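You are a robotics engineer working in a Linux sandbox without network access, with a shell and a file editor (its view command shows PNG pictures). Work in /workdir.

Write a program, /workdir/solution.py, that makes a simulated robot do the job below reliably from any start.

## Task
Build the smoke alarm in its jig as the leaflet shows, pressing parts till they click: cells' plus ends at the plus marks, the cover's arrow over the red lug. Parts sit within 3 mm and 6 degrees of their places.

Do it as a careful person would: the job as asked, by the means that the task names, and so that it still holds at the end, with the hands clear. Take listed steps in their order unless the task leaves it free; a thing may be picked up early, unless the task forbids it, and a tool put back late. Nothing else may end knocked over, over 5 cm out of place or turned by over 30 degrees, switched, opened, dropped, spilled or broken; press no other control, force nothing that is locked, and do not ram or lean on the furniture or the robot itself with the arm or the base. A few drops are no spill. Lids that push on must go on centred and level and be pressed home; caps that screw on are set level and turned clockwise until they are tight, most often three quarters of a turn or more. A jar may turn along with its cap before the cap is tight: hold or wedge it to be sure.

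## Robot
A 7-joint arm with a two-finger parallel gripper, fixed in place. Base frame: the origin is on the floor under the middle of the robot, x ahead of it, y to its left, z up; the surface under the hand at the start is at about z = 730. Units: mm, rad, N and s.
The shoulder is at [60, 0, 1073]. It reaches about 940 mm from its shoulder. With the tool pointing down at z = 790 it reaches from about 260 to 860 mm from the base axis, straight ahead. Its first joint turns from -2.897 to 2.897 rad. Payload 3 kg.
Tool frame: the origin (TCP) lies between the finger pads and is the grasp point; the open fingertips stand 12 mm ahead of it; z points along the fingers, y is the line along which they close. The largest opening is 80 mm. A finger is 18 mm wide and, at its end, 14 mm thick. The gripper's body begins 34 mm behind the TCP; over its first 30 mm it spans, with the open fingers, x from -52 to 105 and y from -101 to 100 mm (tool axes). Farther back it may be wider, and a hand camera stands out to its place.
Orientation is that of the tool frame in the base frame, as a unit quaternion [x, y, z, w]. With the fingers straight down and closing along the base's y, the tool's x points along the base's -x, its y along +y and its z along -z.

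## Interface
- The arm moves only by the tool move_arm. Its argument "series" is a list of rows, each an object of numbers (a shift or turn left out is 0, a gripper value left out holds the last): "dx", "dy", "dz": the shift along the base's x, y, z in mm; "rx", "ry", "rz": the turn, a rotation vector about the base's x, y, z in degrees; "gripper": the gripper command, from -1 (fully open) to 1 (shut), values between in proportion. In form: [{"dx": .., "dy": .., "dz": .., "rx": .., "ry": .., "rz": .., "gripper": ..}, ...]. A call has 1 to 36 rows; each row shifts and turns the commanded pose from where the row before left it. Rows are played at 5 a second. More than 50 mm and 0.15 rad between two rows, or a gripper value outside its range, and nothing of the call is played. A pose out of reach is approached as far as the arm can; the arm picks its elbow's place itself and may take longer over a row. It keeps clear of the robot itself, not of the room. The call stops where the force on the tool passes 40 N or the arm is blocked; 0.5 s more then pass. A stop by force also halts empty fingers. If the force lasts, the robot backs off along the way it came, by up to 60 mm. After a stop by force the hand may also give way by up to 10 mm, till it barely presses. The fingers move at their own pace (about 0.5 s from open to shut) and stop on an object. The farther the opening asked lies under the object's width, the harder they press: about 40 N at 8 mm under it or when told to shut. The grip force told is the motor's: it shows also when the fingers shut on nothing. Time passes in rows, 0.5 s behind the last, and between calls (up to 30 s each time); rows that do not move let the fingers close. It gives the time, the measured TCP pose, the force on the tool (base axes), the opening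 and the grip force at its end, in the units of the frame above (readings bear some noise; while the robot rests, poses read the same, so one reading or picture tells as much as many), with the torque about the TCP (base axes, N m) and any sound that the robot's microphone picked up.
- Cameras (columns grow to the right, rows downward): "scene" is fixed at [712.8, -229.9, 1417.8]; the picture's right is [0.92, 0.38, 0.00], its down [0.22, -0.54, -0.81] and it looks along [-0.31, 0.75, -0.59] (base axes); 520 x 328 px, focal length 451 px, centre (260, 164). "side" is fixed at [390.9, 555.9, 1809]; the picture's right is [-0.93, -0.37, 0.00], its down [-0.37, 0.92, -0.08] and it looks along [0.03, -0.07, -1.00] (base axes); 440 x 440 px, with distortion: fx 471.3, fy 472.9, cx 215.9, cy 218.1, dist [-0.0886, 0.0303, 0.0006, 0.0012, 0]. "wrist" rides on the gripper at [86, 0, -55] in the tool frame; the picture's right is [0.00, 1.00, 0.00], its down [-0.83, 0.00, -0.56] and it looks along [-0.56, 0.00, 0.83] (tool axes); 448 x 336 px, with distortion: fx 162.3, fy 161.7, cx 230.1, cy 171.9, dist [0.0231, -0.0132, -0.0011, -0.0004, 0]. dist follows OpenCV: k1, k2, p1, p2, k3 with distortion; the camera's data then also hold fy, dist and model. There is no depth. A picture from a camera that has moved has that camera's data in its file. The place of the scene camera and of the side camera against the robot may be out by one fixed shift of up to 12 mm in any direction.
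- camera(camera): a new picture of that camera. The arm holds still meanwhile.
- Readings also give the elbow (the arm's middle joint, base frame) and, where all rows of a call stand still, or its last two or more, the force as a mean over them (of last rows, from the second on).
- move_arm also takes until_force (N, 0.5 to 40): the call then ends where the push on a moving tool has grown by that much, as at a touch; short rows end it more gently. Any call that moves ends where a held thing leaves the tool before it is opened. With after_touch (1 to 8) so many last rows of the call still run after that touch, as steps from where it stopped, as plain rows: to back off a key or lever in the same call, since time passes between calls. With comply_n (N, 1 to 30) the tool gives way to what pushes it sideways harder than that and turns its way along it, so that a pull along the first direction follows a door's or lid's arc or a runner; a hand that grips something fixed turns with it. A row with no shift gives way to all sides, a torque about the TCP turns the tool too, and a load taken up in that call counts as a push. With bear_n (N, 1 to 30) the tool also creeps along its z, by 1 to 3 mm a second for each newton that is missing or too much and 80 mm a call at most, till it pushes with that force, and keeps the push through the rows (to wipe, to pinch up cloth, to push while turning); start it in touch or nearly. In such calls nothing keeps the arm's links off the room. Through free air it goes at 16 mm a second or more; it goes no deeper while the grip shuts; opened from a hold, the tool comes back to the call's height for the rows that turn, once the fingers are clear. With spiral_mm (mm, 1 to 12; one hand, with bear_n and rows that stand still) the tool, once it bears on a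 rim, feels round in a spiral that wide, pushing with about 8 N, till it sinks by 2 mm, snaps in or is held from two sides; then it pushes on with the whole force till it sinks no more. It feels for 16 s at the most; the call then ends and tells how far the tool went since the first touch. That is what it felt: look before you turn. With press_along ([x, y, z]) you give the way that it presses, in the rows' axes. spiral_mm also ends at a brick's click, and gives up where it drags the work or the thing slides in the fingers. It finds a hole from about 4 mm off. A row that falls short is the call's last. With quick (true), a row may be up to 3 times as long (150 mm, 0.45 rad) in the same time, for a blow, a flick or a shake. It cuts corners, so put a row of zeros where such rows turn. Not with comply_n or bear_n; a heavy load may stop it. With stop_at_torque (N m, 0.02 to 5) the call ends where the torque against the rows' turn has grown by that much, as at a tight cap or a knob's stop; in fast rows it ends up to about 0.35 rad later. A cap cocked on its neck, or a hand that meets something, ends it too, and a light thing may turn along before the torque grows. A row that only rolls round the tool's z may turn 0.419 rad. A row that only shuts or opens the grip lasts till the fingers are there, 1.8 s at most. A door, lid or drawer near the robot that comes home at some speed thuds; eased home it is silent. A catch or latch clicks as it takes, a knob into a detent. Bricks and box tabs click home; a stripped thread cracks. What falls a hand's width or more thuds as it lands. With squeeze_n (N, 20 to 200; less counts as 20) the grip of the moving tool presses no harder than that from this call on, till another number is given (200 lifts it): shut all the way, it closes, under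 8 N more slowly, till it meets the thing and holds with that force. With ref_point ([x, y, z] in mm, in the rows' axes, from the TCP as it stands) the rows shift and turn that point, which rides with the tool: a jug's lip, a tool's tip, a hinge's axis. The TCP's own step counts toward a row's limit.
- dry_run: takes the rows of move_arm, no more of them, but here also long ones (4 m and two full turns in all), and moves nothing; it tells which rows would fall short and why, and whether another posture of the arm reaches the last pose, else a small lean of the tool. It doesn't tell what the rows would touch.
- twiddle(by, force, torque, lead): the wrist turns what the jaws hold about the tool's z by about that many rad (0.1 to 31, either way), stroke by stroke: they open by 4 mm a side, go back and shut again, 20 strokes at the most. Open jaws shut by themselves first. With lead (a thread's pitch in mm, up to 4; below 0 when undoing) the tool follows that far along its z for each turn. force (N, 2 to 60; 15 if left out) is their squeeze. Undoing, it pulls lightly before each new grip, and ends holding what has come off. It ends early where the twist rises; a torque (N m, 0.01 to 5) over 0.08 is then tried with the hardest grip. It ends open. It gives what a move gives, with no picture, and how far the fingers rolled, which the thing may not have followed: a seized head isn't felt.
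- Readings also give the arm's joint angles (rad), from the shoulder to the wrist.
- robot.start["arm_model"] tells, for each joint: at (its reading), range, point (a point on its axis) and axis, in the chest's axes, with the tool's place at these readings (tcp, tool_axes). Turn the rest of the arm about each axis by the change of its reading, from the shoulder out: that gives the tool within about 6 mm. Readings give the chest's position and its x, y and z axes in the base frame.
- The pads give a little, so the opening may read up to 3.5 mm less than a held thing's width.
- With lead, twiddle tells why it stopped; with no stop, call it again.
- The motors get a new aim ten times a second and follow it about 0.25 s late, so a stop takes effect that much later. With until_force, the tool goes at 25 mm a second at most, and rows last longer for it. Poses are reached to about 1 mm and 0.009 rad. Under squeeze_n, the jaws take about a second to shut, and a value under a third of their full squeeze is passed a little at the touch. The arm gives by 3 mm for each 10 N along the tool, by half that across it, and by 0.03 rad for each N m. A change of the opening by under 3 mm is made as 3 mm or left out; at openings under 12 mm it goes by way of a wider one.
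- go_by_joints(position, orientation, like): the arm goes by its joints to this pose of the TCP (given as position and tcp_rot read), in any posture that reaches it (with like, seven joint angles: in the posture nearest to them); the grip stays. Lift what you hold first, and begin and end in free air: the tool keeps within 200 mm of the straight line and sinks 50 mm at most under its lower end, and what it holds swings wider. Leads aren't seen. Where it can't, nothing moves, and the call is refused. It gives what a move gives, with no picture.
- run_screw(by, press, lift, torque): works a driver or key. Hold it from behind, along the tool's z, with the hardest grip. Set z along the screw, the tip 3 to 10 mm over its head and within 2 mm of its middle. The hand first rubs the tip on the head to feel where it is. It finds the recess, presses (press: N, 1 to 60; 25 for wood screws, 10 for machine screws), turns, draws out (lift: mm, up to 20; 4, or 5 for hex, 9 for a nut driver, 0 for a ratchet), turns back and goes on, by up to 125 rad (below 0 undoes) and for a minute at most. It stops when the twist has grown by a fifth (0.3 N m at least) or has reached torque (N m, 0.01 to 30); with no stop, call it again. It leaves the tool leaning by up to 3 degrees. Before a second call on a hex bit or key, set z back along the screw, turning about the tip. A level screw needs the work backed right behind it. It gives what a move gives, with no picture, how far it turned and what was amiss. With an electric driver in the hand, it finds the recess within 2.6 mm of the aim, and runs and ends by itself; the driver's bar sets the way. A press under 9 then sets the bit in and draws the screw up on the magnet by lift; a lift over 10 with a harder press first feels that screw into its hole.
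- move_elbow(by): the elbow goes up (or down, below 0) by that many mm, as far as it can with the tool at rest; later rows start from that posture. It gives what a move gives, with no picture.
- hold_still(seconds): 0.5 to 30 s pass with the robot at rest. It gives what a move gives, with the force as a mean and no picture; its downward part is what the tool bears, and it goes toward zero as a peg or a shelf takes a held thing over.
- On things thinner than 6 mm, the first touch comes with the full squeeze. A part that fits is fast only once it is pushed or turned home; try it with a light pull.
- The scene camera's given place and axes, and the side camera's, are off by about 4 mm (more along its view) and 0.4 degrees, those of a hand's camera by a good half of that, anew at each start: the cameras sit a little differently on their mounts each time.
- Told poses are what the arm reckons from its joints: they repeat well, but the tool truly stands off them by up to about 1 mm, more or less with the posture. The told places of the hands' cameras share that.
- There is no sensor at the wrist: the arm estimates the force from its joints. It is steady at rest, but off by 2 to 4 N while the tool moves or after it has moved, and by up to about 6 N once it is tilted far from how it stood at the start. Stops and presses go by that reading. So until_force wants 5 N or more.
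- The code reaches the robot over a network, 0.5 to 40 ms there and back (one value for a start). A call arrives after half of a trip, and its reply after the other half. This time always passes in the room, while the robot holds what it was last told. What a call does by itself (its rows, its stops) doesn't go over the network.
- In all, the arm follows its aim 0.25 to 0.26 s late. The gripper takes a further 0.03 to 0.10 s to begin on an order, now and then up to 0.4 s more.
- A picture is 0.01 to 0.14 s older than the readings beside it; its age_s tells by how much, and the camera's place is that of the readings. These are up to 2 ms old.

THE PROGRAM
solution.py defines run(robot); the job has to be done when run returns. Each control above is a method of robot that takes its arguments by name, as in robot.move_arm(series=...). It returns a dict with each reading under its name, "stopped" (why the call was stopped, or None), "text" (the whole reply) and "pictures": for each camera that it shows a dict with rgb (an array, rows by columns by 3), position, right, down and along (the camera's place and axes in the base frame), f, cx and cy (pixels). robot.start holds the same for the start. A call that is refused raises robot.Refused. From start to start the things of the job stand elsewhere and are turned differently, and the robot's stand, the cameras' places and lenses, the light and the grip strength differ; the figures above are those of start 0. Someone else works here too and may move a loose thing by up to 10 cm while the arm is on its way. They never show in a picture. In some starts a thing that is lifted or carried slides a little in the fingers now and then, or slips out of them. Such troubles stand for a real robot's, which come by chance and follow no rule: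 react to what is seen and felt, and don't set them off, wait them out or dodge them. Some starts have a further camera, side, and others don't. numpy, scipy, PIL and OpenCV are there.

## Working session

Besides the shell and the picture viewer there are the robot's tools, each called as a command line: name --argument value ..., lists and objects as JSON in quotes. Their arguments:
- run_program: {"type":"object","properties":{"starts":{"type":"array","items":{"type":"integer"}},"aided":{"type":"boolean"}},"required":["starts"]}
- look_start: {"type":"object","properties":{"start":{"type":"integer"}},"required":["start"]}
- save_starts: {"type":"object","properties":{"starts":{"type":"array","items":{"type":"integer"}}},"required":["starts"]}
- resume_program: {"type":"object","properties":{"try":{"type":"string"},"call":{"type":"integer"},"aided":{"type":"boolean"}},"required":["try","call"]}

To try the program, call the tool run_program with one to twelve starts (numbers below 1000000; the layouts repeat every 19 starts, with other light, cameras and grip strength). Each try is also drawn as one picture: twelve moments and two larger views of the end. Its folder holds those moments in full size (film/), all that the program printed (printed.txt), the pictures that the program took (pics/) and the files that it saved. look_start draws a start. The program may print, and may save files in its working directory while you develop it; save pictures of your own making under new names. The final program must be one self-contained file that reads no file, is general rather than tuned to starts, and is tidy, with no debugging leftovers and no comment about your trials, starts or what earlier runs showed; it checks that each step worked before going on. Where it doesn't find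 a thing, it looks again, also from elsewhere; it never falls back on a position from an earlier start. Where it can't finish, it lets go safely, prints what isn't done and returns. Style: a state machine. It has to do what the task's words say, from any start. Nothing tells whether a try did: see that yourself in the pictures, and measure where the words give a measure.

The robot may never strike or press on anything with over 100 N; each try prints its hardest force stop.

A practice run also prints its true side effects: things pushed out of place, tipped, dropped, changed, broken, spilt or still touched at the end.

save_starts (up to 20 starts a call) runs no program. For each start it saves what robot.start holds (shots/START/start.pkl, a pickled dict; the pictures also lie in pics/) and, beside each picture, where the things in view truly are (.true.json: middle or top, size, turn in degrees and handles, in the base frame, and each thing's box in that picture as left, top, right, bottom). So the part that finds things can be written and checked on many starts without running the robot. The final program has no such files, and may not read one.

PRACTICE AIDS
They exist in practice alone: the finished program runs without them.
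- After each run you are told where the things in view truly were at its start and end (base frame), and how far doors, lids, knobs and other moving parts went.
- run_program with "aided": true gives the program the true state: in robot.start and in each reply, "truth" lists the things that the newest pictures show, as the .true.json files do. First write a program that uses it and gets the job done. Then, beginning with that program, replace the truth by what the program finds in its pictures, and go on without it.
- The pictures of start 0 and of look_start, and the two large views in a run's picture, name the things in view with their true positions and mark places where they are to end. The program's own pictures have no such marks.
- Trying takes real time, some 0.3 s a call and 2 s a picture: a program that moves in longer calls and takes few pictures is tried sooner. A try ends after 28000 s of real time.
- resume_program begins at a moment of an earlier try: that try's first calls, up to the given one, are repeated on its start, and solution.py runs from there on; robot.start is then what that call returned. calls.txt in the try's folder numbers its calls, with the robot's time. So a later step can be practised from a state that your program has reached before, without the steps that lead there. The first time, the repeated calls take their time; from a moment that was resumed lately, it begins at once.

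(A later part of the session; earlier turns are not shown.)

```bash
cd /workdir && cat src/h_find.py src/k_job.py
```

```text
# ---------------------------------------------------------------- finding things in pictures

ON_SIDE, ON_EDGE, UPSIDE_DOWN = frame(pitch=90), frame(pitch=90) @ frame(yaw=90), frame(pitch=180)
USUAL_LAYS = {"cell": [ON_SIDE], "pipe": [ON_SIDE, frame()],
              **{kind: [ON_SIDE, frame()] for kind in TWO_WAY}}
OTHER_LAYS = {"cell": [], "shell": [], "cover": [], "board": [UPSIDE_DOWN], "jig": [], "screen": [ON_SIDE],
              "pipe": [UPSIDE_DOWN], **{kind: [ON_EDGE, UPSIDE_DOWN] for kind in TWO_WAY}}
SMALL = ("emitter", "receiver", "radio", "pipe", "button", "horn")
FLAT = ((0, 0),)
PROPS = {"board": FLAT + ((11, 0), (6, 6), (6, -6), (11, 11), (11, -11)),
         "cell": FLAT + ((3, 0), (4, 9), (4, -9), (8, 20), (8, -20))}
RED_MARKS = {"jig": ((-13, -76.5, 15.8), (13, -76.5, 15.8)), "shell": ((-3, -74.4, 5.2), (3, -74.4, 5.2)),
             "cover": ((0, -59.9, 29.3), (-40, -20.5, 29.3))}
CARVING_LEVELS = (0, 8, 16, 25, 35, 50, 65, 80, 100, 120, 140)
JITTER = np.vstack([np.zeros(6), np.random.default_rng(0).normal(size=(39, 6))])


def lays_of(kind, all_ways):
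    return USUAL_LAYS.get(kind, [frame()]) + (OTHER_LAYS.get(kind, [UPSIDE_DOWN, ON_SIDE]) if all_ways else [])


def thinned(points, count):
    return points[np.random.default_rng(0).permutation(len(points))[:count]]


class Template:
    """What a thing that lies one way looks like from above: points of each colour, and points around it."""

    def __init__(self, kind, lay):
        thing = Thing(kind, lay)
        self.colour = thing.solids[0].colour
        low, high = thing.outline.min(0), thing.outline.max(0)
        self.height = high[2] - low[2]
        gap = 2.5 + 0.25 * self.height
        x, y = np.mgrid[low[0] - 2 * gap:high[0] + 2 * gap, low[1] - 2 * gap:high[1] + 2 * gap]
        heights, met = thing.from_above(x, y)
        points = np.stack([x, y, np.where(met < 0, low[2] + self.height / 2, heights)], -1)
        colours = np.array([solid.colour for solid in thing.solids] + ["table"])[met]
        origin = np.r_[points[met >= 0].mean(0)[:2], low[2]]
        self.pose = frame(*-origin) @ lay
        self.size = math.sqrt((met >= 0).sum() / math.pi)
        self.shares = {colour: (colours == colour).sum() / (met >= 0).sum() for colour in sorted(set(colours[met >= 0]))}
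        self.patches = []
        for colour in self.shares:
            region = colours == colour
            core = ndimage.binary_erosion(region)
            weight = 1.0 if colour == self.colour else 0.5
            self.patches.append((colour, weight, thinned(points[core if core.sum() > 12 else region] - origin, int(80 * weight))))
        distance = ndimage.distance_transform_edt(met < 0)
        self.around = thinned(points[(distance > gap) & (distance < 1.6 * gap)] - origin, 60)
        length, breadth = high[:2] - low[:2]
        self.slides = [k * length / 9 for k in range(-3, 4) if abs(k) <= max(0.0, length / breadth - 0.55)]
        self.round = kind in ROUND and abs(lay[2, 2]) > 0.9


class SheetTemplate:
    """The lower part of the leaflet's white margin, and points just outside it."""
    colour = "paper"
    pose = frame(roll=62)

    def __init__(self):
        def margin(inset):
            return [(x, inset, 0) for x in np.linspace(-195, 195, 30)] + [
                (side * (210 - 1.5 * inset), y, 0) for side in (-1, 1) for y in np.linspace(10, 90, 10)]
        self.patches = [("paper", 1.0, apply(self.pose, margin(6)))]
        self.around = apply(self.pose, margin(-6))


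@lru_cache(maxsize=None)
def templates(kind, all_ways):
    return [Template(kind, lay) for lay in lays_of(kind, all_ways)]


class Evidence:
    """Pictures of the table, and what is still unexplained in them."""

    def __init__(self, views, table, decoys=()):
        self.views, self.table, self.decoys = views, table, decoys
        self.explained = [np.zeros(view.image.shape[:2], np.float32) for view in views]
        self.known = []
        self.maps = {}

    def claim(self, thing, supports=False):
        """Takes a thing as found. Where it may support others, only its own colours are explained."""
        self.known.append(thing)
        self.maps.clear()
        for view, explained in zip(self.views, self.explained):
            shown = view.render(thing.solids, thing.pose, thing.outline)
            if not supports:
                np.maximum(explained, widened((shown >= 0).astype(np.float32), 1), out=explained)
            for colour in {solid.colour for solid in thing.solids} if (shown >= 0).any() else ():
                region = np.isin(shown, [k for k, solid in enumerate(thing.solids) if solid.colour == colour])
                np.maximum(explained, widened(region.astype(np.float32), 2) * view.likeness(colour), out=explained)

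    def ignore(self, solids, pose):
        for view, explained in zip(self.views, self.explained):
            explained[view.render(solids, pose) >= 0] = 1.0

    def map(self, index, colour, palette):
        """The likeness to a colour, as against the thing's other colours and what is explained."""
        if (index, colour, palette) not in self.maps:
            view = self.views[index]
            like = view.likeness(colour)
            rivals = sum(view.likeness(other) ** 2 for other in palette) + 0.02
            self.maps[index, colour, palette] = like ** 2 / rivals * (like > self.explained[index])
        return self.maps[index, colour, palette]

    def seen(self, points, colour, palette, indices):
        """How much a two-dimensional array of points looks like a colour, over the pictures that show them."""
        total, weights = 0.0, 1e-3
        for index in indices:
            view = self.views[index]
            pixels = view.project(points)
            weight = view.inside(pixels) * view.sample(pixels, view.unblocked, cv2.INTER_NEAREST)
            weight = weight * np.minimum((view.eye[2] - self.table) ** 2 / ((points - view.eye) ** 2).sum(-1), 0.8)
            total = total + weight * view.sample(pixels, self.map(index, colour, palette), cv2.INTER_LINEAR)
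            weights = weights + weight
        return total / weights

    def best_views(self, point, count=3):
        indices = [index for index, view in enumerate(self.views) if view.sees(point)]
        return sorted(indices, key=lambda index: norm(self.views[index].eye - point))[:count]

    def candidates(self, template, palette, area, lift, count=5):
        """The places in an area where a blob of the template's colour and size is seen."""
        pitch = float(np.clip(template.size / 3, 2, 6))
        points, allowed = area.grid(pitch, self.table + lift + 0.7 * template.height, 2 * template.size)
        response, complete = 0.0, 1.0
        for colour, share in template.shares.items():
            if share > 0.07:
                seen = self.seen(points, colour, palette, range(len(self.views))).astype(np.float32)
                inner, outer = (cv2.GaussianBlur(seen, (0, 0), k * template.size / pitch) for k in (0.6, 1.5))
                response = response + (inner - 0.8 * outer) / math.sqrt(share)
                complete = complete * np.minimum(0.3 + widened(inner, 3) / (0.3 * share), 1.0)
        response = response * complete
        peaks = (response == ndimage.maximum_filter(response, 5)) & (response > 0.06) & allowed
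        return points[peaks][np.argsort(-response[peaks])[:count]]

    def match(self, template, palette, places, indices):
        """Scores rows of (x, y, z, yaw, pitch, roll) by how well the template's colours are seen there."""
        turns = Rotation.from_euler("ZYX", places[:, 3:], degrees=True).as_matrix().transpose(0, 2, 1)

        def mean(points, colour):
            return self.seen(points @ turns + places[:, None, :3], colour, palette, indices).mean(1)

        inside = sum(weight * mean(points, colour) for colour, weight, points in template.patches)
        return inside / sum(patch[1] for patch in template.patches) - 0.6 * mean(template.around, template.colour)

    def climb(self, template, palette, place, steps, indices):
        for scale in (1.0, 0.7, 0.5, 0.3):
            places = place + JITTER * steps * scale
            scores = self.match(template, palette, places, indices)
            place = places[scores.argmax()]
        return scores.max(), place

    def guesses(self, template, palette, point, props):
        """The best-matching poses of a template near a point, for two of its turns, with their scores.
        The props are the heights and tilts at which the thing may lie."""
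        indices = self.best_views(point)
        if not indices:
            return []
        shift = 1.5 + 0.12 * template.size
        steps = np.array([shift, shift, 0, 0 if template.round else 5, 0, 0])
        place = np.r_[point[:2], self.table + props[0][0], 0, 0, 0]
        if template.size > 50:
            place = self.climb(template, palette, place, steps, indices)[1]
        place[2] = self.table
        yaws = np.arange(0, 1 if template.round else 360, 3 if template.size > 50 else 9)
        places = np.array([[place + (*polar(slide, yaw), lift, yaw, tilt, 0) for yaw in yaws]
                           for lift, tilt in props for slide in template.slides])
        scores = np.array([self.match(template, palette, row, indices) for row in places])
        places, scores = places[scores.argmax(0), range(len(yaws))], scores.max(0)
        tops = np.flatnonzero(scores == ndimage.maximum_filter1d(scores, max(1, len(yaws) // 6), mode="wrap"))
        found = []
        for place in places[tops[np.argsort(-scores[tops])[:2]]]:
            score, place = self.climb(template, palette, place, steps, indices)
            for _ in props[1:3]:
                score, place = self.climb(template, palette, place, (2, 2, 2.5, 3, 4, 3), indices)
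            found.append((score, frame(*place) @ template.pose))
        return found

    def turned_to_marks(self, kind, pose):
        """The pose of a round thing, turned so that its red marks lie where most red is seen."""
        poses = [pose @ frame(yaw=yaw) for yaw in range(0, 360, 2)]
        points = np.array([apply(turned, RED_MARKS[kind]) for turned in poses])
        red = self.seen(points, "red", palette_of(kind), range(len(self.views))).mean(1)
        return poses[ndimage.gaussian_filter1d(red, 1.5, mode="wrap").argmax()]

    def fitted(self, kind, pose, propped):
        thing = Thing(kind, pose)
        views = [self.views[index] for index in self.best_views(thing.centre)]
        others = [(other.solids, other.pose) for other in self.known
                  if other.kind != "leaflet" and norm(other.centre - thing.centre) < 130]
        return fit(views, thing.solids, pose, (3, 3, 3, 6, 6, 8) if propped else (3, 3, 0, 0, 0, 8),
                   ground=ground_of(kind), others=others)

    def attached(self, thing, palette):
        """How much of a small thing's colour goes on beyond it, as a plug's lead does."""
        radius = np.linalg.norm(thing.outline[:, :2] - thing.centre[:2], axis=1).max()
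        rings = [[(*(thing.centre[:2] + polar(radius + gap, a)), self.table + 4) for a in range(0, 360, 4)] for gap in (14, 20, 26)]
        return self.seen(np.array(rings), thing.solids[0].colour, palette, self.best_views(thing.centre, 2)).max(1).min()

    def resemblance(self, thing):
        """How well the thing's colours, where its pose puts them, cover those that are seen in and around it."""
        palette = palette_of(thing.kind)
        colours = sorted({solid.colour for solid in thing.solids})
        shared, total = np.zeros(len(colours)), np.full(len(colours), 1e-3)
        for index in self.best_views(thing.centre):
            view = self.views[index]
            shown = view.render(thing.solids, thing.pose, thing.outline)
            margin = round(5 * view.focal[0] / norm(view.eye - thing.centre))
            window = (widened((shown >= 0).astype(np.uint8), margin) * view.unblocked > 0) & (self.explained[index] < 0.5)
            for k, colour in enumerate(colours):
                drawn = np.isin(shown[window], [n for n, solid in enumerate(thing.solids) if solid.colour == colour])
                seen = np.clip(2 * self.map(index, colour, palette)[window] - 0.5, 0, 1)
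                shared[k] += 2 * seen[drawn].sum()
                total[k] += seen.sum() + drawn.sum()
        weights = total ** 0.4
        return float(weights @ (shared / total) / weights.sum())

    def judged(self, kind, pose, propped):
        """A guess, fitted to the edges in the pictures and scored."""
        pose, edges = self.fitted(kind, pose, propped)
        thing = Thing(kind, level_cell(pose) if kind == "cell" else pose)
        thing.score = 0.6 * self.resemblance(thing) + 0.4 * edges - 0.06 * propped
        if kind in SMALL:
            thing.score -= 0.6 * self.attached(thing, palette_of(kind))
        return thing

    def find(self, kind, area, all_ways=False, props=None, expected=None):
        """The best find of a kind of thing in an area, scored from 0 to 1; None if there is no trace of it."""
        props, palette = props or PROPS.get(kind, FLAT), palette_of(kind)
        ways = templates(kind, all_ways)
        points = self.candidates(ways[0], palette, area, props[0][0])
        poses = [] if expected is None else [expected]
        for template in ways:
            guesses = sorted((guess for point in points for guess in self.guesses(template, palette, point, props)),
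                             key=lambda guess: -guess[0])
            poses += [pose for score, pose in guesses[:3] if score > 0.55 * guesses[0][0] > 0.05]
        finds = [self.judged(kind, pose, props != FLAT) for pose in poses]
        if props != FLAT:
            low = [thing for thing in finds if thing.centre[2] < self.table + ways[0].height / 2 + 3]
            finds += [self.judged(kind, resting(kind, thing.pose, self.table).pose, False) for thing in low]
        if kind in RED_MARKS and finds:
            finds.append(self.judged(kind, self.turned_to_marks(kind, best_of(finds).pose), props != FLAT))
        return best_of(thing for thing in finds if not any(
            decoy.kind == kind and norm(decoy.centre - thing.centre) < 25 for decoy in self.decoys))

    def find_raised(self, kind, area, top, expected=None):
        """The best find of a thing that may have fallen on others, which stand up to a top."""
        finds = [self.find(kind, area, True, ((lift, 0), (lift + 3, 12), (lift + 3, -12)), expected)
                 for lift in range(10, round(top - self.table) + 1, 11)]
        return best_of(finds + [self.find(kind, area, True)])

    def bare_places(self, area):
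        """Places with bare table all round them."""
        points, allowed = area.grid(10, self.table, 10)
        bare = allowed & (self.seen(points, "table", ("table",), range(len(self.views))) > 0.5)
        return points[ndimage.binary_erosion(bare, np.ones((5, 5)))][:, :2]

    def shows(self, points, maps):
        """Whether any picture shows the points where its map is set."""
        shown = np.zeros(points.shape[:2], bool)
        for view, marked in zip(self.views, maps):
            pixels = view.project(points)
            shown |= view.inside(pixels) & (view.sample(pixels, marked * view.unblocked, cv2.INTER_NEAREST) > 0)
        return shown

    def clutter(self, area, pitch=3):
        """All else that stands in an area, carved out of the space in which no picture shows table.
        Returns the map's corner, its heights, and where flat black trays lie."""
        corners = apply(area.pose, [(x, y, 0) for x in area.x for y in area.y])[:, :2]
        low, high = np.floor(corners.min(0)).astype(int), np.ceil(corners.max(0)).astype(int)
        x, y = np.mgrid[low[0]:high[0]:pitch, low[1]:high[1]:pitch] + pitch / 2
        points = np.stack([x, y, np.full(x.shape, self.table)], -1)
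        local = apply(inverse(area.pose), points)
        table = [view.open_table for view in self.views]
        odd = [(view.likeness("table") < 0.3) & (explained < 0.2) for view, explained in zip(self.views, self.explained)]
        light = [marked & (view.shades[1] > -0.7) for view, marked in zip(self.views, odd)]

        def filled(level):
            return ~self.shows(points + (0, 0, level), table) & self.shows(points + (0, 0, level), odd)

        known = Relief([thing.patch for thing in self.known], self.table).heights(points.reshape(-1, 3), 1).reshape(x.shape)
        inside = (local[..., 0] == local[..., 0].clip(*area.x)) & (local[..., 1] == local[..., 1].clip(*area.y))
        labels, count = ndimage.label(ndimage.binary_opening(inside & (known == 0) & filled(0), np.ones((2, 2))))
        dark = ndimage.mean(~self.shows(points, light), labels, range(count + 1)) > 0.4
        trays = dark[labels] & (labels > 0)
        standing = ndimage.binary_closing((labels > 0) & ~trays, np.ones((13, 13)), border_value=1) & inside & (known == 0)
        heights = np.zeros(x.shape, np.float32)
        for level, above in zip(CARVING_LEVELS, CARVING_LEVELS[1:]):
            heights[ndimage.binary_opening(standing & filled(level), np.ones((3, 3)))] = self.table + above
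        return low, *(grid.repeat(pitch, 0).repeat(pitch, 1) for grid in (heights, trays))

    def find_leaflet(self, jig):
        """The leaflet, which leans somewhere behind the jig."""
        template, palette, indices = SheetTemplate(), ("paper", "table"), range(len(self.views))
        places = np.array([(*apply(jig, (x, y, 0)), heading(jig[:3, 0]) + turn, 0, 0)
                           for x in range(-200, 201, 40) for y in range(100, 221, 8) for turn in range(-9, 10, 3)])
        place = places[self.match(template, palette, places, indices).argmax()]
        for spread in (15, 5):
            score, place = self.climb(template, palette, place, np.array([spread, spread, 0, 1, 0, 0]), indices)
        return Thing("leaflet", frame(*place) @ template.pose, score)


def unusual(thing):
    """Whether a thing lies otherwise than it is commonly put down."""
    return thing.kind != "cell" and not any(abs(thing.pose[2, :3] @ lay[2, :3]) > 0.8 and thing.pose[2, 2] > -0.8
                                            for lay in lays_of(thing.kind, False))


def best_of(finds):
    return max((thing for thing in finds if thing), key=lambda thing: thing.score - 0.06 * unusual(thing), default=None)


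def palette_of(kind):
    """A thing's own colours, and those that could be taken for them."""
    rivals = {"table", "black", "lettering"} if kind == "cell" else {"table", "black"}
    return tuple(sorted({solid.colour for solid in MODELS[kind]} | rivals))


def ground_of(kind):
    """The colour taken to lie behind a thing's outline; a cell may lie on light or dark."""
    return "mesh" if kind == "cell" else "table"


@dataclass
class Area:
    """A rectangle on the table, given in a frame."""
    pose: np.ndarray
    x: tuple
    y: tuple

    def grid(self, pitch, height, border=0.0):
        """Its points at a height, with a border around it, and which of them are its own and within the arm's reach."""
        x, y = np.mgrid[self.x[0] - border:self.x[1] + border:pitch, self.y[0] - border:self.y[1] + border:pitch]
        points = apply(self.pose, np.stack([x, y, 0 * x], -1))
        points[..., 2] = height
        radius = np.linalg.norm(points[..., :2], axis=-1)
        return points, (radius > 300) & (radius < 930) & (x == x.clip(*self.x)) & (y == y.clip(*self.y))


def around(point, half):
    return Area(frame(*point), (-half, half), (-half, half))

# ---------------------------------------------------------------- the job

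@dataclass
class Step:
    """A part, what it sits on, and its seat there."""
    name: str
    kind: str
    base: str
    seat: np.ndarray
    clicks: bool = True


STEPS_OF_LEAFLET = [
    Step("shell", "shell", "jig", frame(z=JIG_TOP), False),
    Step("board", "board", "shell", frame(z=8), False),
    Step("chamber", "chamber", "board", frame(z=1.7)),
    Step("emitter", "emitter", "chamber", frame(-8, 0, 2.2)),
    Step("receiver", "receiver", "chamber", frame(8, 0, 2.2)),
    Step("pipe", "pipe", "board", frame(-40.2, -20.5, 1.7)),
    Step("radio", "radio", "board", frame(44.85, -11, 1.7)),
    Step("horn", "horn", "board", frame(-43.1, 4, 1.7)),
    Step("screen", "screen", "chamber", frame(), False),
    Step("lid", "lid", "screen", frame(z=23.2)),
    Step("first cell", "cell", "shell", frame(-0.6, 47, 10) @ CELL_FLAT),
    Step("second cell", "cell", "shell", frame(-0.6, -47, 10) @ CELL_FLAT),
    Step("cover", "cover", "shell", frame(z=6.8)),
    Step("button", "button", "cover", frame(45.2, -20, 29.3)),
    Step("cap", "cap", "cover", frame(z=29.6)),
]


RELEASE = 6.0
CELL_DROP = 7.6


@dataclass
class Plan:
    """How to take a part; with a lean it is set down on the table, without it goes to its seat."""
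    grip: Grip
    lean: float = None


def strain(tool):
    return abs(wrist_turn(tool) - 45)


class Planner:
    """Chooses grips and places for which the hand has room and the arm has reach."""

    def __init__(self, bench, step, without, tray=TRAY_RIM):
        self.bench, self.step = bench, step
        self.relief = bench.relief(without, tray)

    def seating(self, grip):
        """The hand's room and the tool's pose where it puts the part on its seat, turned so as to have most room."""
        kind = self.step.kind
        seat = self.bench.things[self.step.base].pose @ self.step.seat
        turns = range(0, 360, 15) if kind in ROUND else (0, 180) if kind in TWO_WAY else (0,)
        tools = [seat @ frame(yaw=turn) @ grip.tool for turn in turns]
        drop = CELL_DROP if kind == "cell" else 0.0
        rated = [(self.relief.room(shifted(tool, z=drop), grip.width, grip.width + RELEASE), tool) for tool in tools]
        rated.sort(key=lambda pair: (-min(pair[0], 7), strain(pair[1])))
        return next(((room, tool) for room, tool in rated if room and self.bench.reaches(tool)), (0, None))

    def takings(self, thing, grips):
        """The grips that can be had on a thing, the roomiest first, each with its room."""
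        rated = [(self.relief.room(thing.pose @ grip.tool, grip.width, grip.opening), grip) for grip in grips]
        rated.sort(key=lambda pair: (-min(pair[0], 7), strain(thing.pose @ pair[1].tool)))
        return ((room, grip) for room, grip in rated if room and self.untried(thing.pose @ grip.tool)
                and self.bench.reaches(thing.pose @ grip.tool))

    def untried(self, tool):
        """Whether a pose of the fingers differs from all at which they have been hindered."""
        return not any(norm(tool[:3, 3] - other[:3, 3]) < 8 and abs(tool[:3, 1] @ other[:3, 1]) > 0.87
                       and tool[:3, 2] @ other[:3, 2] > 0.95 for other in self.bench.failed_grips)

    def direct(self, thing):
        best, most = None, 0
        for room, grip in self.takings(thing, GRIPS[thing.kind]):
            if min(room, 4) <= most:
                break
            room = min(room, self.seating(grip)[0], 4)
            if room > most:
                best, most = Plan(grip), room
        return best

    def turning(self, thing):
        options = list(turning_grips(thing, self.bench.table))
        for room, grip in self.takings(thing, [grip for grip, _ in options]):
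            if room >= 2:
                return Plan(grip, next(lean for other, lean in options if other is grip))
        return None

    def onward(self, thing):
        """A plan that brings the step's part nearer to its seat from where it lies, if there is one."""
        return self.direct(thing) if right_way_up(thing) else self.turning(thing)

    def surely_onward(self, thing):
        """Whether the work can go on even if the part comes to lie a little off."""
        outward = np.r_[thing.centre[:2] / norm(thing.centre[:2]), 0]
        return all(self.onward(Thing(thing.kind, nudged(thing.pose, np.r_[shift * outward, 0, 0, turn], thing.centre)))
                   for shift, turn in ((-10, -0.15), (10, 0.15), (-10, 0.15), (10, -0.15)))

    def shifting(self, thing):
        """A plan that only moves a thing elsewhere."""
        for skew, lean in itertools.product((0, 10, 20, 30), (0, 30, -25)):
            for _, grip in self.takings(thing, list(shifting_grips(thing, self.bench.table, lean, skew))):
                return Plan(grip, lean)
        return None

    def parking(self, kind, held, plan, near, avoid):
        """The tool's pose that sets a held part down on a free place, at given distances from some points.
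        If it is the step's own part, a place from which the work can go on comes first."""
        table, upright = self.bench.table, tool_pose(0, 0, 0, 0, plan.lean)
        if kind in PROPS:
            upright = resting(kind, upright @ held, table).pose @ inverse(held)
        shape = Thing(kind, upright @ held)
        foot = np.r_[shape.centre[:2], shape.outline[:, 2].min()]
        spots = (spot for spot in self.bench.spots(near, self.relief)
                 if all(norm(spot - point[:2]) > distance for point, distance in avoid))
        turns = sorted(range(-90, 196, 15), key=lambda turn: abs(turn - (110 if plan.lean < 0 else 45)))
        moves = (frame(*spot, table, bearing(spot) + turn) @ frame(*-foot)
                 for spot in itertools.islice(spots, 0, None, 3) for turn in turns)
        tools = (move @ upright for move in moves if self.relief.gap(apply(move, shape.outline), -1) > -1)
        free = (tool for tool in tools
                if self.relief.room(shifted(tool, z=2), plan.grip.width, plan.grip.opening) >= 7 and self.bench.reaches(tool))
        first = None
        for tool in itertools.islice(free, 150):
            if kind != self.step.kind or self.surely_onward(resting(kind, tool @ held, table)):
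                return tool
            first = tool if first is None else first
        if first is None:
            raise Setback("no free place on the table")
        return first
```

```bash
cd /workdir && cat harness.py lg.sh pc.py tmp/rp.py; . ./lg.sh; f 030_start52 440 520 | cut -c1-190
```

```text
import sys; sys.path.insert(0,'/workdir')
import warnings; warnings.filterwarnings("ignore")
import core,time,traceback,pickle
from core import *
from dev import TN,P
class Spy:
    def __init__(s,r):
        s.r=r; s.start=r.start; s.Refused=r.Refused; s.n=0; s.pics=0; s.truth=[]; s.f=open('log.txt','w'); s.t=0; s.views=[]
    def log(s,*x): print('%d'%s.n,*x,file=s.f,flush=True)
    def __getattr__(s,k):
        f=getattr(s.r,k)
        def g(**kw):
            s.n+=1; r=f(**kw); s.t=r.get('time',s.t)
            if k=='camera': s.pics+=1; s.truth=r.get('truth',[])
            st=r.get('stopped') or next((x for x in r if x.startswith('out of reach')),None)
            if r.get('heard'): s.log('    heard',r['heard'],'F',r.get('ft_force'))
            if st and not ('until_force' in kw and 'left' not in st and 'block' not in st): s.log('    STOP',st[:110],r.get('ft_force'),'w',r.get('width'))
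            return r
        return g
def off(spy,kind,pose):
    t=Thing(kind,pose); U=[u for u in spy.truth if u['name']==TN.get(kind)]
    if not U: return ''
    u=min(U,key=lambda u:norm(np.array(u['centre'])-t.centre)); return 'truth d%s yaw %s tilt %s z%s'%(np.round(np.array(u['centre'])-t.centre,1),u['yaw'],u['tilt'],u['foot_top_z'])
def run(robot,tweak=None,state=None):
    spy=Spy(robot); job=core.Job(spy); L=spy.log; a=job.arm; b=job.bench
    def wrapm(obj,name,after=None,before=None):
        f=getattr(obj,name)
        def g(*x,**k):
            if before: before(*x,**k)
            r=f(*x,**k)
            if after: after(r,*x,**k)
            return r
        g.__name__=name; setattr(obj,name,g)
    def dump(n):
        pickle.dump(dict(things={k:(t.kind,t.pose,t.score) for k,t in b.things.items()},mount=b.mount,seated=b.seated,bare=b.bare,handled=b.handled,offsets=job.offsets,todo=len(job.todo)),open(f'st{spy.n}.pkl','wb'))
    for n in 'prepare survey locate search choose pick park insert press verify recover finish'.split():
        def bef(n=n):
            L(n.upper(),job.subject,'t%.0f p%d q3 %.1f'%(spy.t,spy.pics,a.joints[2]))
            if n in('locate','survey'): dump(n)
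        wrapm(job,n,before=bef)
    wrapm(job,'survey',lambda r:np.savez_compressed(f'clutter{spy.n}',low=b.clutter[0][0],h=b.clutter[0][1][0].astype(np.float16)))
    wrapm(job,'survey',lambda r:L('  ',' '.join('%s %.2f'%(k,t.score) for k,t in b.things.items() if t.score<.6),'missing',[k for k in LARGEST_FIRST if k not in b.things]))
    wrapm(job,'locate',lambda r:job.subject in b.things and L('  ',P(b.things[job.subject].pose),'%.2f'%b.things[job.subject].score,off(spy,job.kind,b.things[job.subject].pose)))
    wrapm(job,'choose',lambda r:job.plan and L('   lean',job.plan.lean,'w',round(job.plan.grip.width,1)))
    last=[None]; seen=[]
    wrapm(b,'picture',lambda r:last.__setitem__(0,r))
    wrapm(job,'fit_in_view',lambda r,*x:seen.append(r[1]))
    h0=[None]
    def hb(*x): seen.clear(); h0[0]=job.held if not x else None
    def ha(r,*x):
        v=last[0]; p=h0[0] if not x else inverse(v.tool)@x[0]
        L('   hand %.2f'%max(seen),np.round((job.held-p)[:3,3],1),np.round(np.degrees(turn_between(p,job.held)),1),'w',a.width,np.round(seen,2),off(spy,job.kind,v.tool@job.held))
    wrapm(job,'see_hold',ha,hb); wrapm(job,'follow_slide',ha,hb)
    wrapm(job,'has_moved',lambda r,t,v:L('   moved',r,'%.2f'%(b.evidence([v],[job.subject]).resemblance(t) if v.sees(t.centre) else -1),off(spy,job.kind,t.pose)))
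    wrapm(job,'centre_work',lambda r:L('   centred',((a.pose@job.held)[:2,3]-b.jig[:2,3]).round(1),a.force.round(0)),lambda:L('   off',((a.pose@job.held)[:2,3]-b.jig[:2,3]).round(1)))
    ref=[0]
    def setref(t): ref[0]=t[2,3]
    wrapm(job,'lower',before=setref); wrapm(job,'pressing_pose',lambda r:setref(r[0]))
    wrapm(a,'feel_down',lambda r,*x:L('   feel',r,'z %.1f dz %.1f'%(a.pose[2,3],a.pose[2,3]-ref[0]),'F',a.force.round(0)))
    wrapm(job,'push',lambda r,f:L('   pushed',f,'dz %.1f'%(a.pose[2,3]-ref[0])))
    f0=core.fit
    def fit2(*x,**k):
        r=f0(*x,**k); who=sys._getframe(1)
        if who.f_code.co_name in('verify','look_at_work'):
            st=who.f_locals['step']; L('  ',who.f_code.co_name.replace('look_at_work','refit'),st.name,'%.2f'%r[1],P(inverse(b.things[st.base].pose@st.seat)@r[0]),off(spy,st.kind,r[0]) if who.f_code.co_name=='verify' else '')
        return r
    core.fit=fit2; core.print=lambda *x:L('>>',*x)
    if state:
        S=pickle.load(open(state,'rb')); b.things={k:Thing(*v) for k,v in S['things'].items()}; b.mount=S['mount']; b.seated=S['seated']; job.offsets=S['offsets']; job.todo=job.todo[-S['todo']:]; job.begin_step(); job.prepare=lambda:job.survey
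    if tweak: tweak(job,spy)
    try: job.run()
    except Exception: L(traceback.format_exc()); print('CRASH')
    print('left',len(job.todo),'jig',b.jig[:2,3].round(1) if 'jig' in b.things else '')
f () 
{ 
    awk -v a=$2 -v b=$3 '$1>=a && $1<=b' runs/$1/log.txt | cut -c1-135 | grep -v "refit\|LOCATE\|CHOOSE\|PICK\|PARK\|INSERT\|VERIFY\|PRESS"
}
import sys; sys.path.insert(0,'/workdir/tmp')
from rp import *
# usage: pc.py RUN call,call,..|a-b [x0 y0 x1 y1 scale]  (call numbers as in log.txt)
r=sys.argv[1]; C=calls(r); sel=[]
for w in sys.argv[2].split(','):
    a,b=(w.split('-')*2)[:2]; sel+=[n for n in C if int(a)<=n<=int(b)]
x0,y0,x1,y1,s=[int(x) for x in sys.argv[3:8]] if len(sys.argv)>3 else (0,0,448,336,1)
ims=[]
for n in sel:
    im=cv2.resize(cv2.imread(picfile(r,n)+'.png')[y0:y1,x0:x1],None,fx=s,fy=s,interpolation=cv2.INTER_CUBIC)
    cv2.putText(im,str(n),(3,14),0,.5,(0,0,255),1); ims.append(im)
n=max(1,min(len(ims),1500//ims[0].shape[1]))
while len(ims)%n: ims.append(0*ims[0])
cv2.imwrite('/workdir/tmp/a.png',np.vstack([np.hstack(ims[i:i+n]) for i in range(0,len(ims),n)]))
import sys,glob,json,pickle,cv2,re; sys.path.insert(0,'/workdir')
import warnings; warnings.filterwarnings("ignore")
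import core
from core import *
from dev import P
def rdir(r): return glob.glob('/workdir/runs/%s'%r)[0]
def picnos(r): return sorted(int(f.split('/')[-1].split('_')[0]) for f in glob.glob(rdir(r)+'/pics/*_wrist.png'))[1:]
def calls(r): return [int(l.split()[0]) for l in open(rdir(r)+'/calls.txt') if l.split()[-1]=='camera']
def picfile(r,n): return rdir(r)+'/pics/%03d_wrist'%picnos(r)[calls(r).index(n)]
def view(r,n,width=80,mount=CAMERA_MOUNT):
    f=picfile(r,n); j=json.load(open(f+'.json')); j['rgb']=cv2.imread(f+'.png')[...,::-1]
    return View(j,width,mount)
class R:
    Refused=KeyError
    def __init__(s): s.start=pickle.load(open('/workdir/shots/0/start.pkl','rb'))
def bench(r,n):
    S=pickle.load(open(rdir(r)+'/st%d.pkl'%n,'rb')); b=Bench(R())
    b.things={k:Thing(*v) for k,v in S['things'].items()}; b.mount=S['mount']; b.seated=S['seated']
    for k in('clutter','trays','bare'):
        if k in S: setattr(b,k,S[k])
    return b,S
def resurvey(b,r,ns):
    V=[view(r,n,80,b.mount) for n in ns]; core.survey_views=lambda b:V; survey(b); return V
def draw_relief(b,f='/workdir/tmp/a.png',without=(),half=(420,260),c=(0,0),s=1.5):
    rel=b.relief(without); y,x=np.mgrid[c[1]+half[1]:c[1]-half[1]:-1/s,c[0]-half[0]:c[0]+half[0]:1/s]
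    h=rel.heights(apply(b.jig,np.c_[x.ravel(),y.ravel(),0*x.ravel()]),0).reshape(x.shape)
    im=cv2.applyColorMap(np.clip((h-b.table)*4+20,0,255).astype(np.uint8),cv2.COLORMAP_JET); im[h==0]=255
    cv2.imwrite(f,im)
442    feel True z 771.3 dz 1.8 F [0. 1. 4.]
450    feel True z 784.7 dz 1.2 F [-0.  2.  2.]
457     heard snap F [-0.1, 1.6, 1.1]
457     STOP stopped in row 3: the force on the tool passed its limit at 43 N (the readings are from after the stop); the c [-0.1, 1.6,
458    pushed 38 dz -1.2
464    verify pipe 0.94 [0.75 -0.00 1.19 | 45.0 -0.7 -0.3] truth d[ 0.2  0.8 -0.7] yaw 179.0 tilt 0 z[750.0, 772.0]
464 >> pipe: seated
468    [65.31 572.03 730.00 | 139.8 0.0 0.0] 0.56 truth d[ 3.7 -3.  -3.8] yaw -40.0 tilt 90 z[730.0, 743.0]
468    lean 0 w 24.4
472    moved True 0.60 truth d[ 3.7 -3.  -3.8] yaw -40.0 tilt 90 z[730.0, 743.0]
472 >> radio: it has moved
472 RECOVER radio t638 p113 q3 0.2
475 SURVEY radio t641 p113 q3 0.2
491     missing []
495    [65.89 570.92 730.00 | 141.8 0.0 0.0] 0.60 truth d[ 3.1 -1.9 -3.8] yaw -40.0 tilt 90 z[730.0, 743.0]
495    lean 0 w 24.4
500    moved True 0.58 truth d[ 3.1 -1.9 -3.8] yaw -40.0 tilt 90 z[730.0, 743.0]
500 >> radio: it has moved
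500 RECOVER radio t678 p124 q3 0.2
503 SURVEY radio t682 p124 q3 0.2
519     missing []
```

```bash
cd /workdir && export OMP_NUM_THREADS=1 && python3 pc.py 030_start52 464-472 && grep -n '"radio"\|^RADIO' -A6 src/b_model.py | head -40
```

```text
181:    "radio": [block((6.3, 11.3), (5.5, 19.5), "blue"), block((4.6, 9.8), (0, 5.5), "black")],
182-    "screen": [disc(22.3, (0, 24.7), "mesh", bore=20.3), disc(22.3, (24.7, 26.5), "rim", bore=20.0),
183-               disc(20.3, (0, 0.5), "mesh", traced=False)],
184-    "lid": [disc(22.3, (4.3, 11.8), "grey"), disc(19.5, (0, 4.3), "grey", traced=False)],
185-    "cell": [disc(6.85, (-24.3, 15), "indigo"), disc(6.85, (15, 24.3), "lilac")],
186-    "button": [disc(8.1, (6, 12.5), "teal"), disc(5.2, (0, 6), "teal")],
187-    "cap": [disc(29.5, (0, 16.1), "yellow"), disc(7.5, (16.1, 28), "yellow")],
```

View /workdir/tmp/a.png

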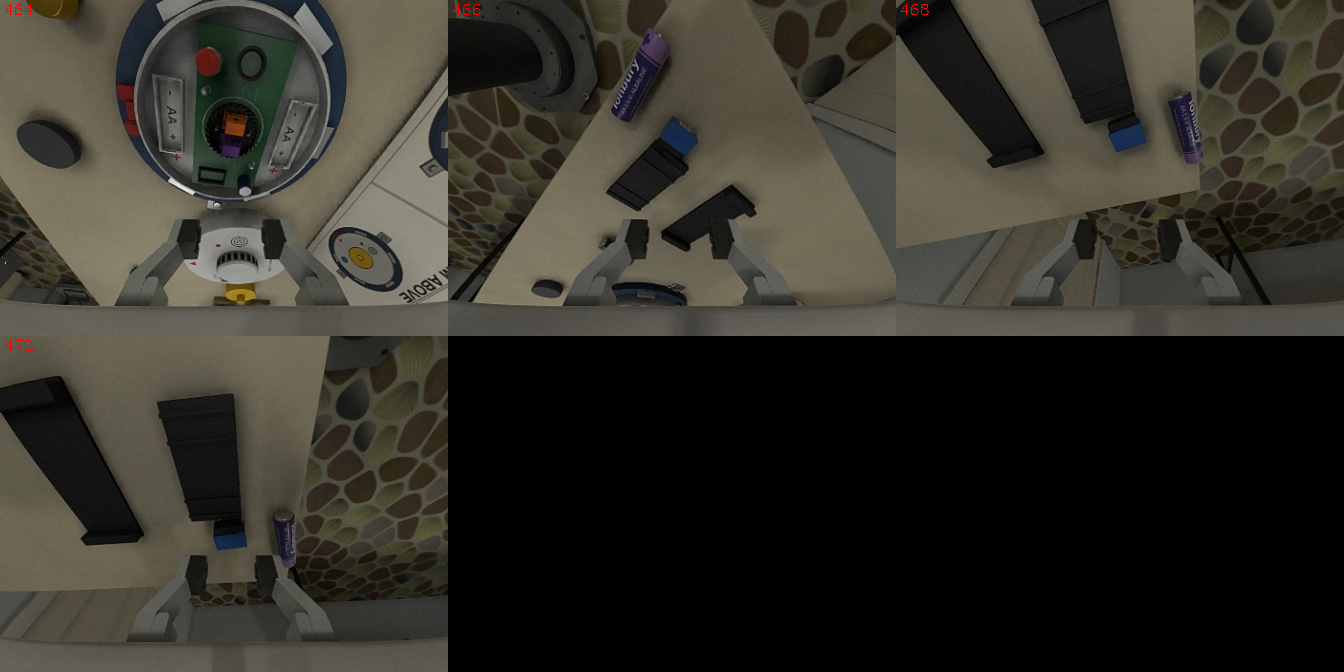

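```bash
cd /workdir && export OMP_NUM_THREADS=1 && cat src/c_view.py | sed -n 1,303p
```

```text
# ---------------------------------------------------------------- pictures

CAMERA_MOUNT = frame(85.6, 0.0, -53.9, yaw=90.0, roll=-34.2)


def hand_solids(width):
    """What the hand hides from its own camera, in the tool's frame."""
    solids = [block((24, 110), (-120, -32.5), "white")]
    for side in (-1, 1):
        solids.append(block((10.3, 8.5), (-9.5, 13.3), "black", (0, side * (width / 2 + 7.2))))
        solids.append(block((11.5, 8), (-17, -9.5), "white", (0, side * (width / 2 + 13))))
        solids.append(block((12.5, 9.5), (-34, -17), "white", (0, side * (width / 2 + 19))))
    return solids


def table_colour(rgb, tint):
    """The commonest bright colour whose tint lies near the given one."""
    pixels = cv2.blur(rgb.astype(np.float32), (5, 5))[::4, ::4].reshape(-1, 3)
    pixels = pixels[(pixels.min(1) > 40) & (pixels.max(1) < 245)]
    tints = np.log(pixels[:, [0, 2]] / pixels[:, 1:2])
    centre, near = np.log(tint), pixels
    for radius in (0.07, 0.05, 0.035, 0.035):
        close = np.linalg.norm(tints - centre, axis=1) < radius
        if close.sum() > 30:
            centre, near = np.median(tints[close], axis=0), pixels[close]
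    return np.percentile(near[:, 1], 60) * np.array([math.exp(centre[0]), 1.0, math.exp(centre[1])])


def split_colours(colours):
    """Tint and lightness, both on a logarithmic scale."""
    logs = np.log(np.maximum(colours, 0) + 0.04)
    light = logs.mean(-1)
    return logs - light[..., None], light


def widened(image, margin):
    return cv2.dilate(image, cv2.getStructuringElement(cv2.MORPH_ELLIPSE, (2 * margin + 1,) * 2))


class View:
    """A wrist picture with its lens and pose; colours are multiples of the table's."""

    def __init__(self, picture, width, mount):
        self.focal = np.array([picture["f"], picture.get("fy", picture["f"])], float)
        self.centre = np.array([picture["cx"], picture["cy"]], float)
        self.dist = np.array(picture.get("dist", np.zeros(5)), float)
        told = np.eye(4)
        told[:3, :3] = Rotation.from_matrix(np.array([picture[k] for k in ("right", "down", "along")]).T).as_matrix()
        told[:3, 3] = picture["position"]
        self.tool = told @ inverse(CAMERA_MOUNT)
        self.mount = mount
        self.hand = hand_solids(width)
        rgb = np.asarray(picture["rgb"])
        body = rgb[-25:, 100:-100].reshape(-1, 3).mean(0)
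        colour = table_colour(rgb[:235], np.array([1.045 * body[0], 0.895 * body[2]]) / body[1])
        self.image = (rgb / colour).astype(np.float32)
        self.likenesses = {}

    @property
    def pose(self):
        return self.tool @ self.mount

    @property
    def eye(self):
        return self.pose[:3, 3]

    def project(self, points):
        local = apply(inverse(self.pose), points)
        depth = np.maximum(local[..., 2], 1e-3)
        x, y = np.clip(local[..., 0] / depth, -1.7, 1.7), np.clip(local[..., 1] / depth, -1.4, 1.4)
        k1, k2, p1, p2, k3 = self.dist
        r = x * x + y * y
        gain = 1 + r * (k1 + r * (k2 + r * k3))
        bent = np.stack([x * gain + 2 * p1 * x * y + p2 * (r + 2 * x * x),
                         y * gain + p1 * (r + 2 * y * y) + 2 * p2 * x * y], -1)
        return bent * self.focal + self.centre

    def rays(self, pixels):
        lens = np.array([[self.focal[0], 0, self.centre[0]], [0, self.focal[1], self.centre[1]], [0, 0, 1]])
        flat = cv2.undistortPoints(np.asarray(pixels, float).reshape(-1, 1, 2), lens, self.dist).reshape(-1, 2)
        rays = np.c_[flat, np.ones(len(flat))] @ self.pose[:3, :3].T
        return rays / np.linalg.norm(rays, axis=1, keepdims=True)

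    def inside(self, pixels, margin=3):
        size = np.array(self.image.shape[1::-1])
        return ((pixels > margin) & (pixels < size - 1 - margin)).all(-1)

    def sees(self, point):
        pixel = self.project(point)
        return self.inside(pixel) and self.unblocked[int(pixel[1]), int(pixel[0])] > 0

    def sample(self, pixels, image=None, method=cv2.INTER_CUBIC):
        """Colours at a two-dimensional array of pixel places."""
        pixels = pixels.astype(np.float32)
        return cv2.remap(self.image if image is None else image, pixels[..., 0], pixels[..., 1],
                         method, borderMode=cv2.BORDER_REPLICATE)

    def cast(self, solids, pose, rays):
        back = inverse(pose)
        return cast(solids, apply(back, self.eye), rays @ back[:3, :3].T)

    def render(self, solids, pose, outline=None):
        """For each pixel, which of the solids it shows (-1: none)."""
        height, width = self.image.shape[:2]
        low, high = np.zeros(2, int), np.array([width, height])
        if outline is not None:
            pixels = self.project(outline)
            low, high = (np.clip(corner, 0, high).astype(int) for corner in (pixels.min(0) - 2, pixels.max(0) + 3))
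        shown = np.full((height, width), -1)
        if (high > low).all():
            step = 1 + (high - low).max() // 110
            y, x = np.mgrid[low[1]:high[1]:step, low[0]:high[0]:step] + (step - 1) / 2
            met = self.cast(solids, pose, self.rays(np.c_[x.ravel(), y.ravel()]))[1].reshape(x.shape)
            window = shown[low[1]:high[1], low[0]:high[0]]
            window[:] = met.repeat(step, 0).repeat(step, 1)[:window.shape[0], :window.shape[1]]
        return shown

    @cached_property
    def unblocked(self):
        """1 where the hand leaves the view free, else 0."""
        return 1 - widened((self.render(self.hand, self.tool) >= 0).astype(np.float32), 5)

    @cached_property
    def shades(self):
        return split_colours(cv2.GaussianBlur(self.image, (0, 0), 0.7))

    @cached_property
    def open_table(self):
        """Where the picture shows wide stretches of table."""
        labels = ndimage.label(ndimage.binary_opening(self.likeness("table") > 0.6, np.ones((5, 5))))[0]
        wide = (np.bincount(labels.ravel()) > 700)[labels] & (labels > 0)
        return ndimage.binary_dilation(wide, iterations=4, mask=self.likeness("table") > 0.15)

    def likeness(self, colour):
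        """How much each pixel looks like a colour, in light or shade and under more or less sheen."""
        if colour not in self.likenesses:
            tint, light = self.shades
            own_tint, own_light = split_colours(np.array(COLOURS[colour], np.float32))
            share = np.clip(tint @ own_tint / (own_tint @ own_tint + 1e-6), 0.7, 1.4)
            off = np.linalg.norm(tint - share[..., None] * own_tint, axis=-1)
            off /= 0.028 + 0.11 * norm(own_tint) + 0.011 * np.exp(-light)
            dim = np.maximum(np.abs(light - own_light + 0.15) - 0.35, 0) / 0.22
            self.likenesses[colour] = np.exp(-0.5 * (off ** 2 + dim ** 2)).astype(np.float32)
        return self.likenesses[colour]


# ---------------------------------------------------------------- fitting models to pictures

def contrast_filter(inner, outer):
    """Weights over R, G, B that rise by 1 from the outer colour to the inner and are little moved by shadows."""
    step = np.array(COLOURS[inner]) - COLOURS[outer]
    light = step.mean()
    weights = step - light + 0.6 * math.copysign(max(abs(light) - 0.35, 0.0), light)
    if norm(weights) < 0.1:
        return None
    return weights / (weights @ step)


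@dataclass
class Trace:
    """The edges of a model that one picture should show."""
    view: View
    marks: np.ndarray
    points: np.ndarray
    normals: np.ndarray
    filters: np.ndarray
    found: np.ndarray = None
    strength: np.ndarray = None


def visible_edges(view, solids, pose, ground="table", others=(), pitch=1.5):
    """Edge marks that are in view and part two different colours, with their normals in the picture."""
    marks = edge_marks(solids, apply(inverse(pose), view.eye), pitch)
    points, along = mark_places(solids, marks)
    world = apply(pose, points)
    pixels = view.project(world)
    tangent = view.project(apply(pose, points + 0.2 * along)) - pixels
    normals = tangent[:, ::-1] * (1, -1) / (np.linalg.norm(tangent, axis=1, keepdims=True) + 1e-9)
    offsets = np.array([-1.6, -0.15, 0.15, 1.6])
    rays = view.rays(pixels[:, None] + offsets[:, None] * normals[:, None])
    reach, met = view.cast(solids, pose, rays)
    names = list(COLOURS)
    colour = np.array([names.index(s.colour) for s in solids] + [names.index(ground)])[met]
    own = reach.copy()
    for other, place in others:
        distance, met = view.cast(other, place, rays)
        nearer = distance < reach
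        reach[nearer] = distance[nearer]
        colour[nearer] = np.array([names.index(s.colour) for s in other])[met[nearer]]
    hand = np.isfinite(view.cast(view.hand, view.tool, rays)[0]).reshape(-1, 4).any(1)
    colour, reach, own = colour.reshape(-1, 4), reach.reshape(-1, 4), own.reshape(-1, 4)
    distance = np.linalg.norm(world - view.eye, axis=1)
    keep = view.inside(pixels) & ~hand & (reach[:, 1:3].min(1) > distance - np.where(marks[:, 7] > 0, 3.0, 0.8))
    keep &= own[:, 1:3].min(1) < distance + 6
    keep &= (colour[:, 0] == colour[:, 1]) & (colour[:, 2] == colour[:, 3]) & (colour[:, 1] != colour[:, 2])
    filters = np.zeros((len(marks), 3))
    for a, b in set(zip(colour[keep, 1], colour[keep, 2])):
        weights = contrast_filter(names[b], names[a])
        if weights is not None:
            filters[(colour[:, 1] == a) & (colour[:, 2] == b)] = weights
    keep &= filters.any(1)
    return Trace(view, marks[keep], points[keep], normals[keep], filters[keep])


def search_edges(trace, pose, span):
    """Looks across each expected edge, up to span pixels either way, for the colour step that belongs there."""
    pixels = trace.view.project(apply(pose, trace.points))
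    across = np.arange(-span - 2.0, span + 2.01, 0.5)
    line = pixels[:, None] + across[:, None] * trace.normals[:, None]
    side = trace.normals[:, None, ::-1] * (1, -1)
    colours = sum(trace.view.sample(line + k * side) for k in (-1, 0, 1)) / 3
    profile = np.einsum("nkc,nc->nk", colours, trace.filters)
    slope = ndimage.gaussian_filter1d(profile, 1.5, axis=1, order=1, mode="nearest")
    middle = slope[:, 1:-1]
    peaks = (middle >= slope[:, :-2]) & (middle > slope[:, 2:]) & (np.abs(across[1:-1]) <= span)
    best = 1 + np.argmax(np.where(peaks, middle * np.exp(-0.5 * (across[1:-1] / span) ** 2), -1), axis=1)
    rows = np.arange(len(best))
    before, top, after = slope[rows, best - 1], slope[rows, best], slope[rows, best + 1]
    offset = across[best] + 0.25 * (before - after) / np.minimum(before - 2 * top + after, -1e-9)
    trace.found = pixels + np.clip(offset, -span, span)[:, None] * trace.normals
    trace.strength = np.where(peaks[rows, best - 1], np.clip(top * 7, 0, 1), 0.0)


def misfit(trace, pose):
    return ((trace.view.project(apply(pose, trace.points)) - trace.found) * trace.normals).sum(1)


def robust_weights(trace, errors, scale):
    return trace.strength / (1 + (errors / scale) ** 2) ** 2


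def agreement(traces, pose):
    """The share of the expected edges that are seen where the pose puts them."""
    seen = [np.minimum(t.strength * 3, 1) * np.exp(-0.5 * (misfit(t, pose) / 0.8) ** 2) for t in traces]
    return float(np.concatenate(seen).mean()) if seen else 0.0


STEPS = np.array([0.05, 0.05, 0.05, 0.001, 0.001, 0.001])
ON_TABLE = (5.0, 5.0, 0.0, 0.0, 0.0, 20.0)


def fit(views, solids, pose, leeway=ON_TABLE, spans=(4, 2.5, 1.5), ground="table", others=(), tool=None):
    """Moves a model until its edges lie on those in the pictures. The leeway is how far the pose may be off
    (mm, degrees) along and about the base's axes, or those of a tool that holds it. Returns the pose and its agreement."""
    sigma = np.array(leeway, float) * np.r_[np.ones(3), np.full(3, math.pi / 180)]
    free = np.flatnonzero(sigma)
    basis = np.kron(np.eye(2), np.eye(3) if tool is None else tool[:3, :3])
    pivot = np.array([0, 0, sum(solids[0].z) / 2]) if tool is None else apply(inverse(pose), tool[:3, 3])
    pitch = max(1.0, solids[0].half[0] / 20)
    total, traces = np.zeros(len(free)), []
    for span in spans:
        traces = [t for t in (visible_edges(v, solids, pose, ground, others, pitch) for v in views) if len(t.points) > 5]
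        if not traces:
            return pose, 0.0
        for trace in traces:
            search_edges(trace, pose, span)
        for scale in (span, span / 1.5, span / 2, span / 2):
            about = apply(pose, pivot)
            normal = np.diag(1 / sigma[free] ** 2)
            pull = normal @ total
            for trace in traces:
                errors = misfit(trace, pose)
                slopes = np.array([(misfit(trace, nudged(pose, basis[:, k] * STEPS[k], about)) - errors) / STEPS[k]
                                   for k in free])
                weights = robust_weights(trace, errors, scale) * min(2.0, 80 / len(errors))
                normal = normal + (slopes * weights) @ slopes.T
                pull = pull + (slopes * weights) @ errors
            step = -np.linalg.solve(normal, pull)
            total = total + step
            pose = nudged(pose, basis[:, free] @ step, about)
    return pose, agreement(traces, pose)


def calibrate(views, jig):
    """Fits the camera's mount and the jig's place on the table together; the jig's height is known by touch."""
    mount = views[0].mount

    def changed(step):
        return (nudged(mount, step[:6], mount[:3, 3]),
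                nudged(jig, np.r_[step[6:8], 0, 0, 0, step[8]], jig[:3, 3]))

    def errors_at(step):
        new_mount, new_jig = changed(step)
        for view in views:
            view.mount = new_mount
        return np.concatenate([misfit(t, new_jig) for t in traces])

    sizes = np.r_[STEPS, STEPS[[0, 1, 5]]]
    for span in (10, 8, 5, 3, 2, 1.5):
        traces = [t for t in (visible_edges(v, JIG, jig, pitch=3) for v in views) if len(t.points) > 20]
        for trace in traces:
            search_edges(trace, jig, span)
        strength = np.concatenate([t.strength for t in traces])
        for scale in (span, span / 1.5, span / 2):
            errors = errors_at(np.zeros(9))
            slopes = np.array([(errors_at(step) - errors) / size for step, size in zip(np.diag(sizes), sizes)])
            weights = strength / (1 + (errors / scale) ** 2) ** 2
            normal = (slopes * weights) @ slopes.T + np.diag(1e-3 / sizes ** 2)
            mount, jig = changed(-np.linalg.solve(normal, (slopes * weights) @ errors))
        errors_at(np.zeros(9))
    return mount, jig, agreement(traces, jig)
```

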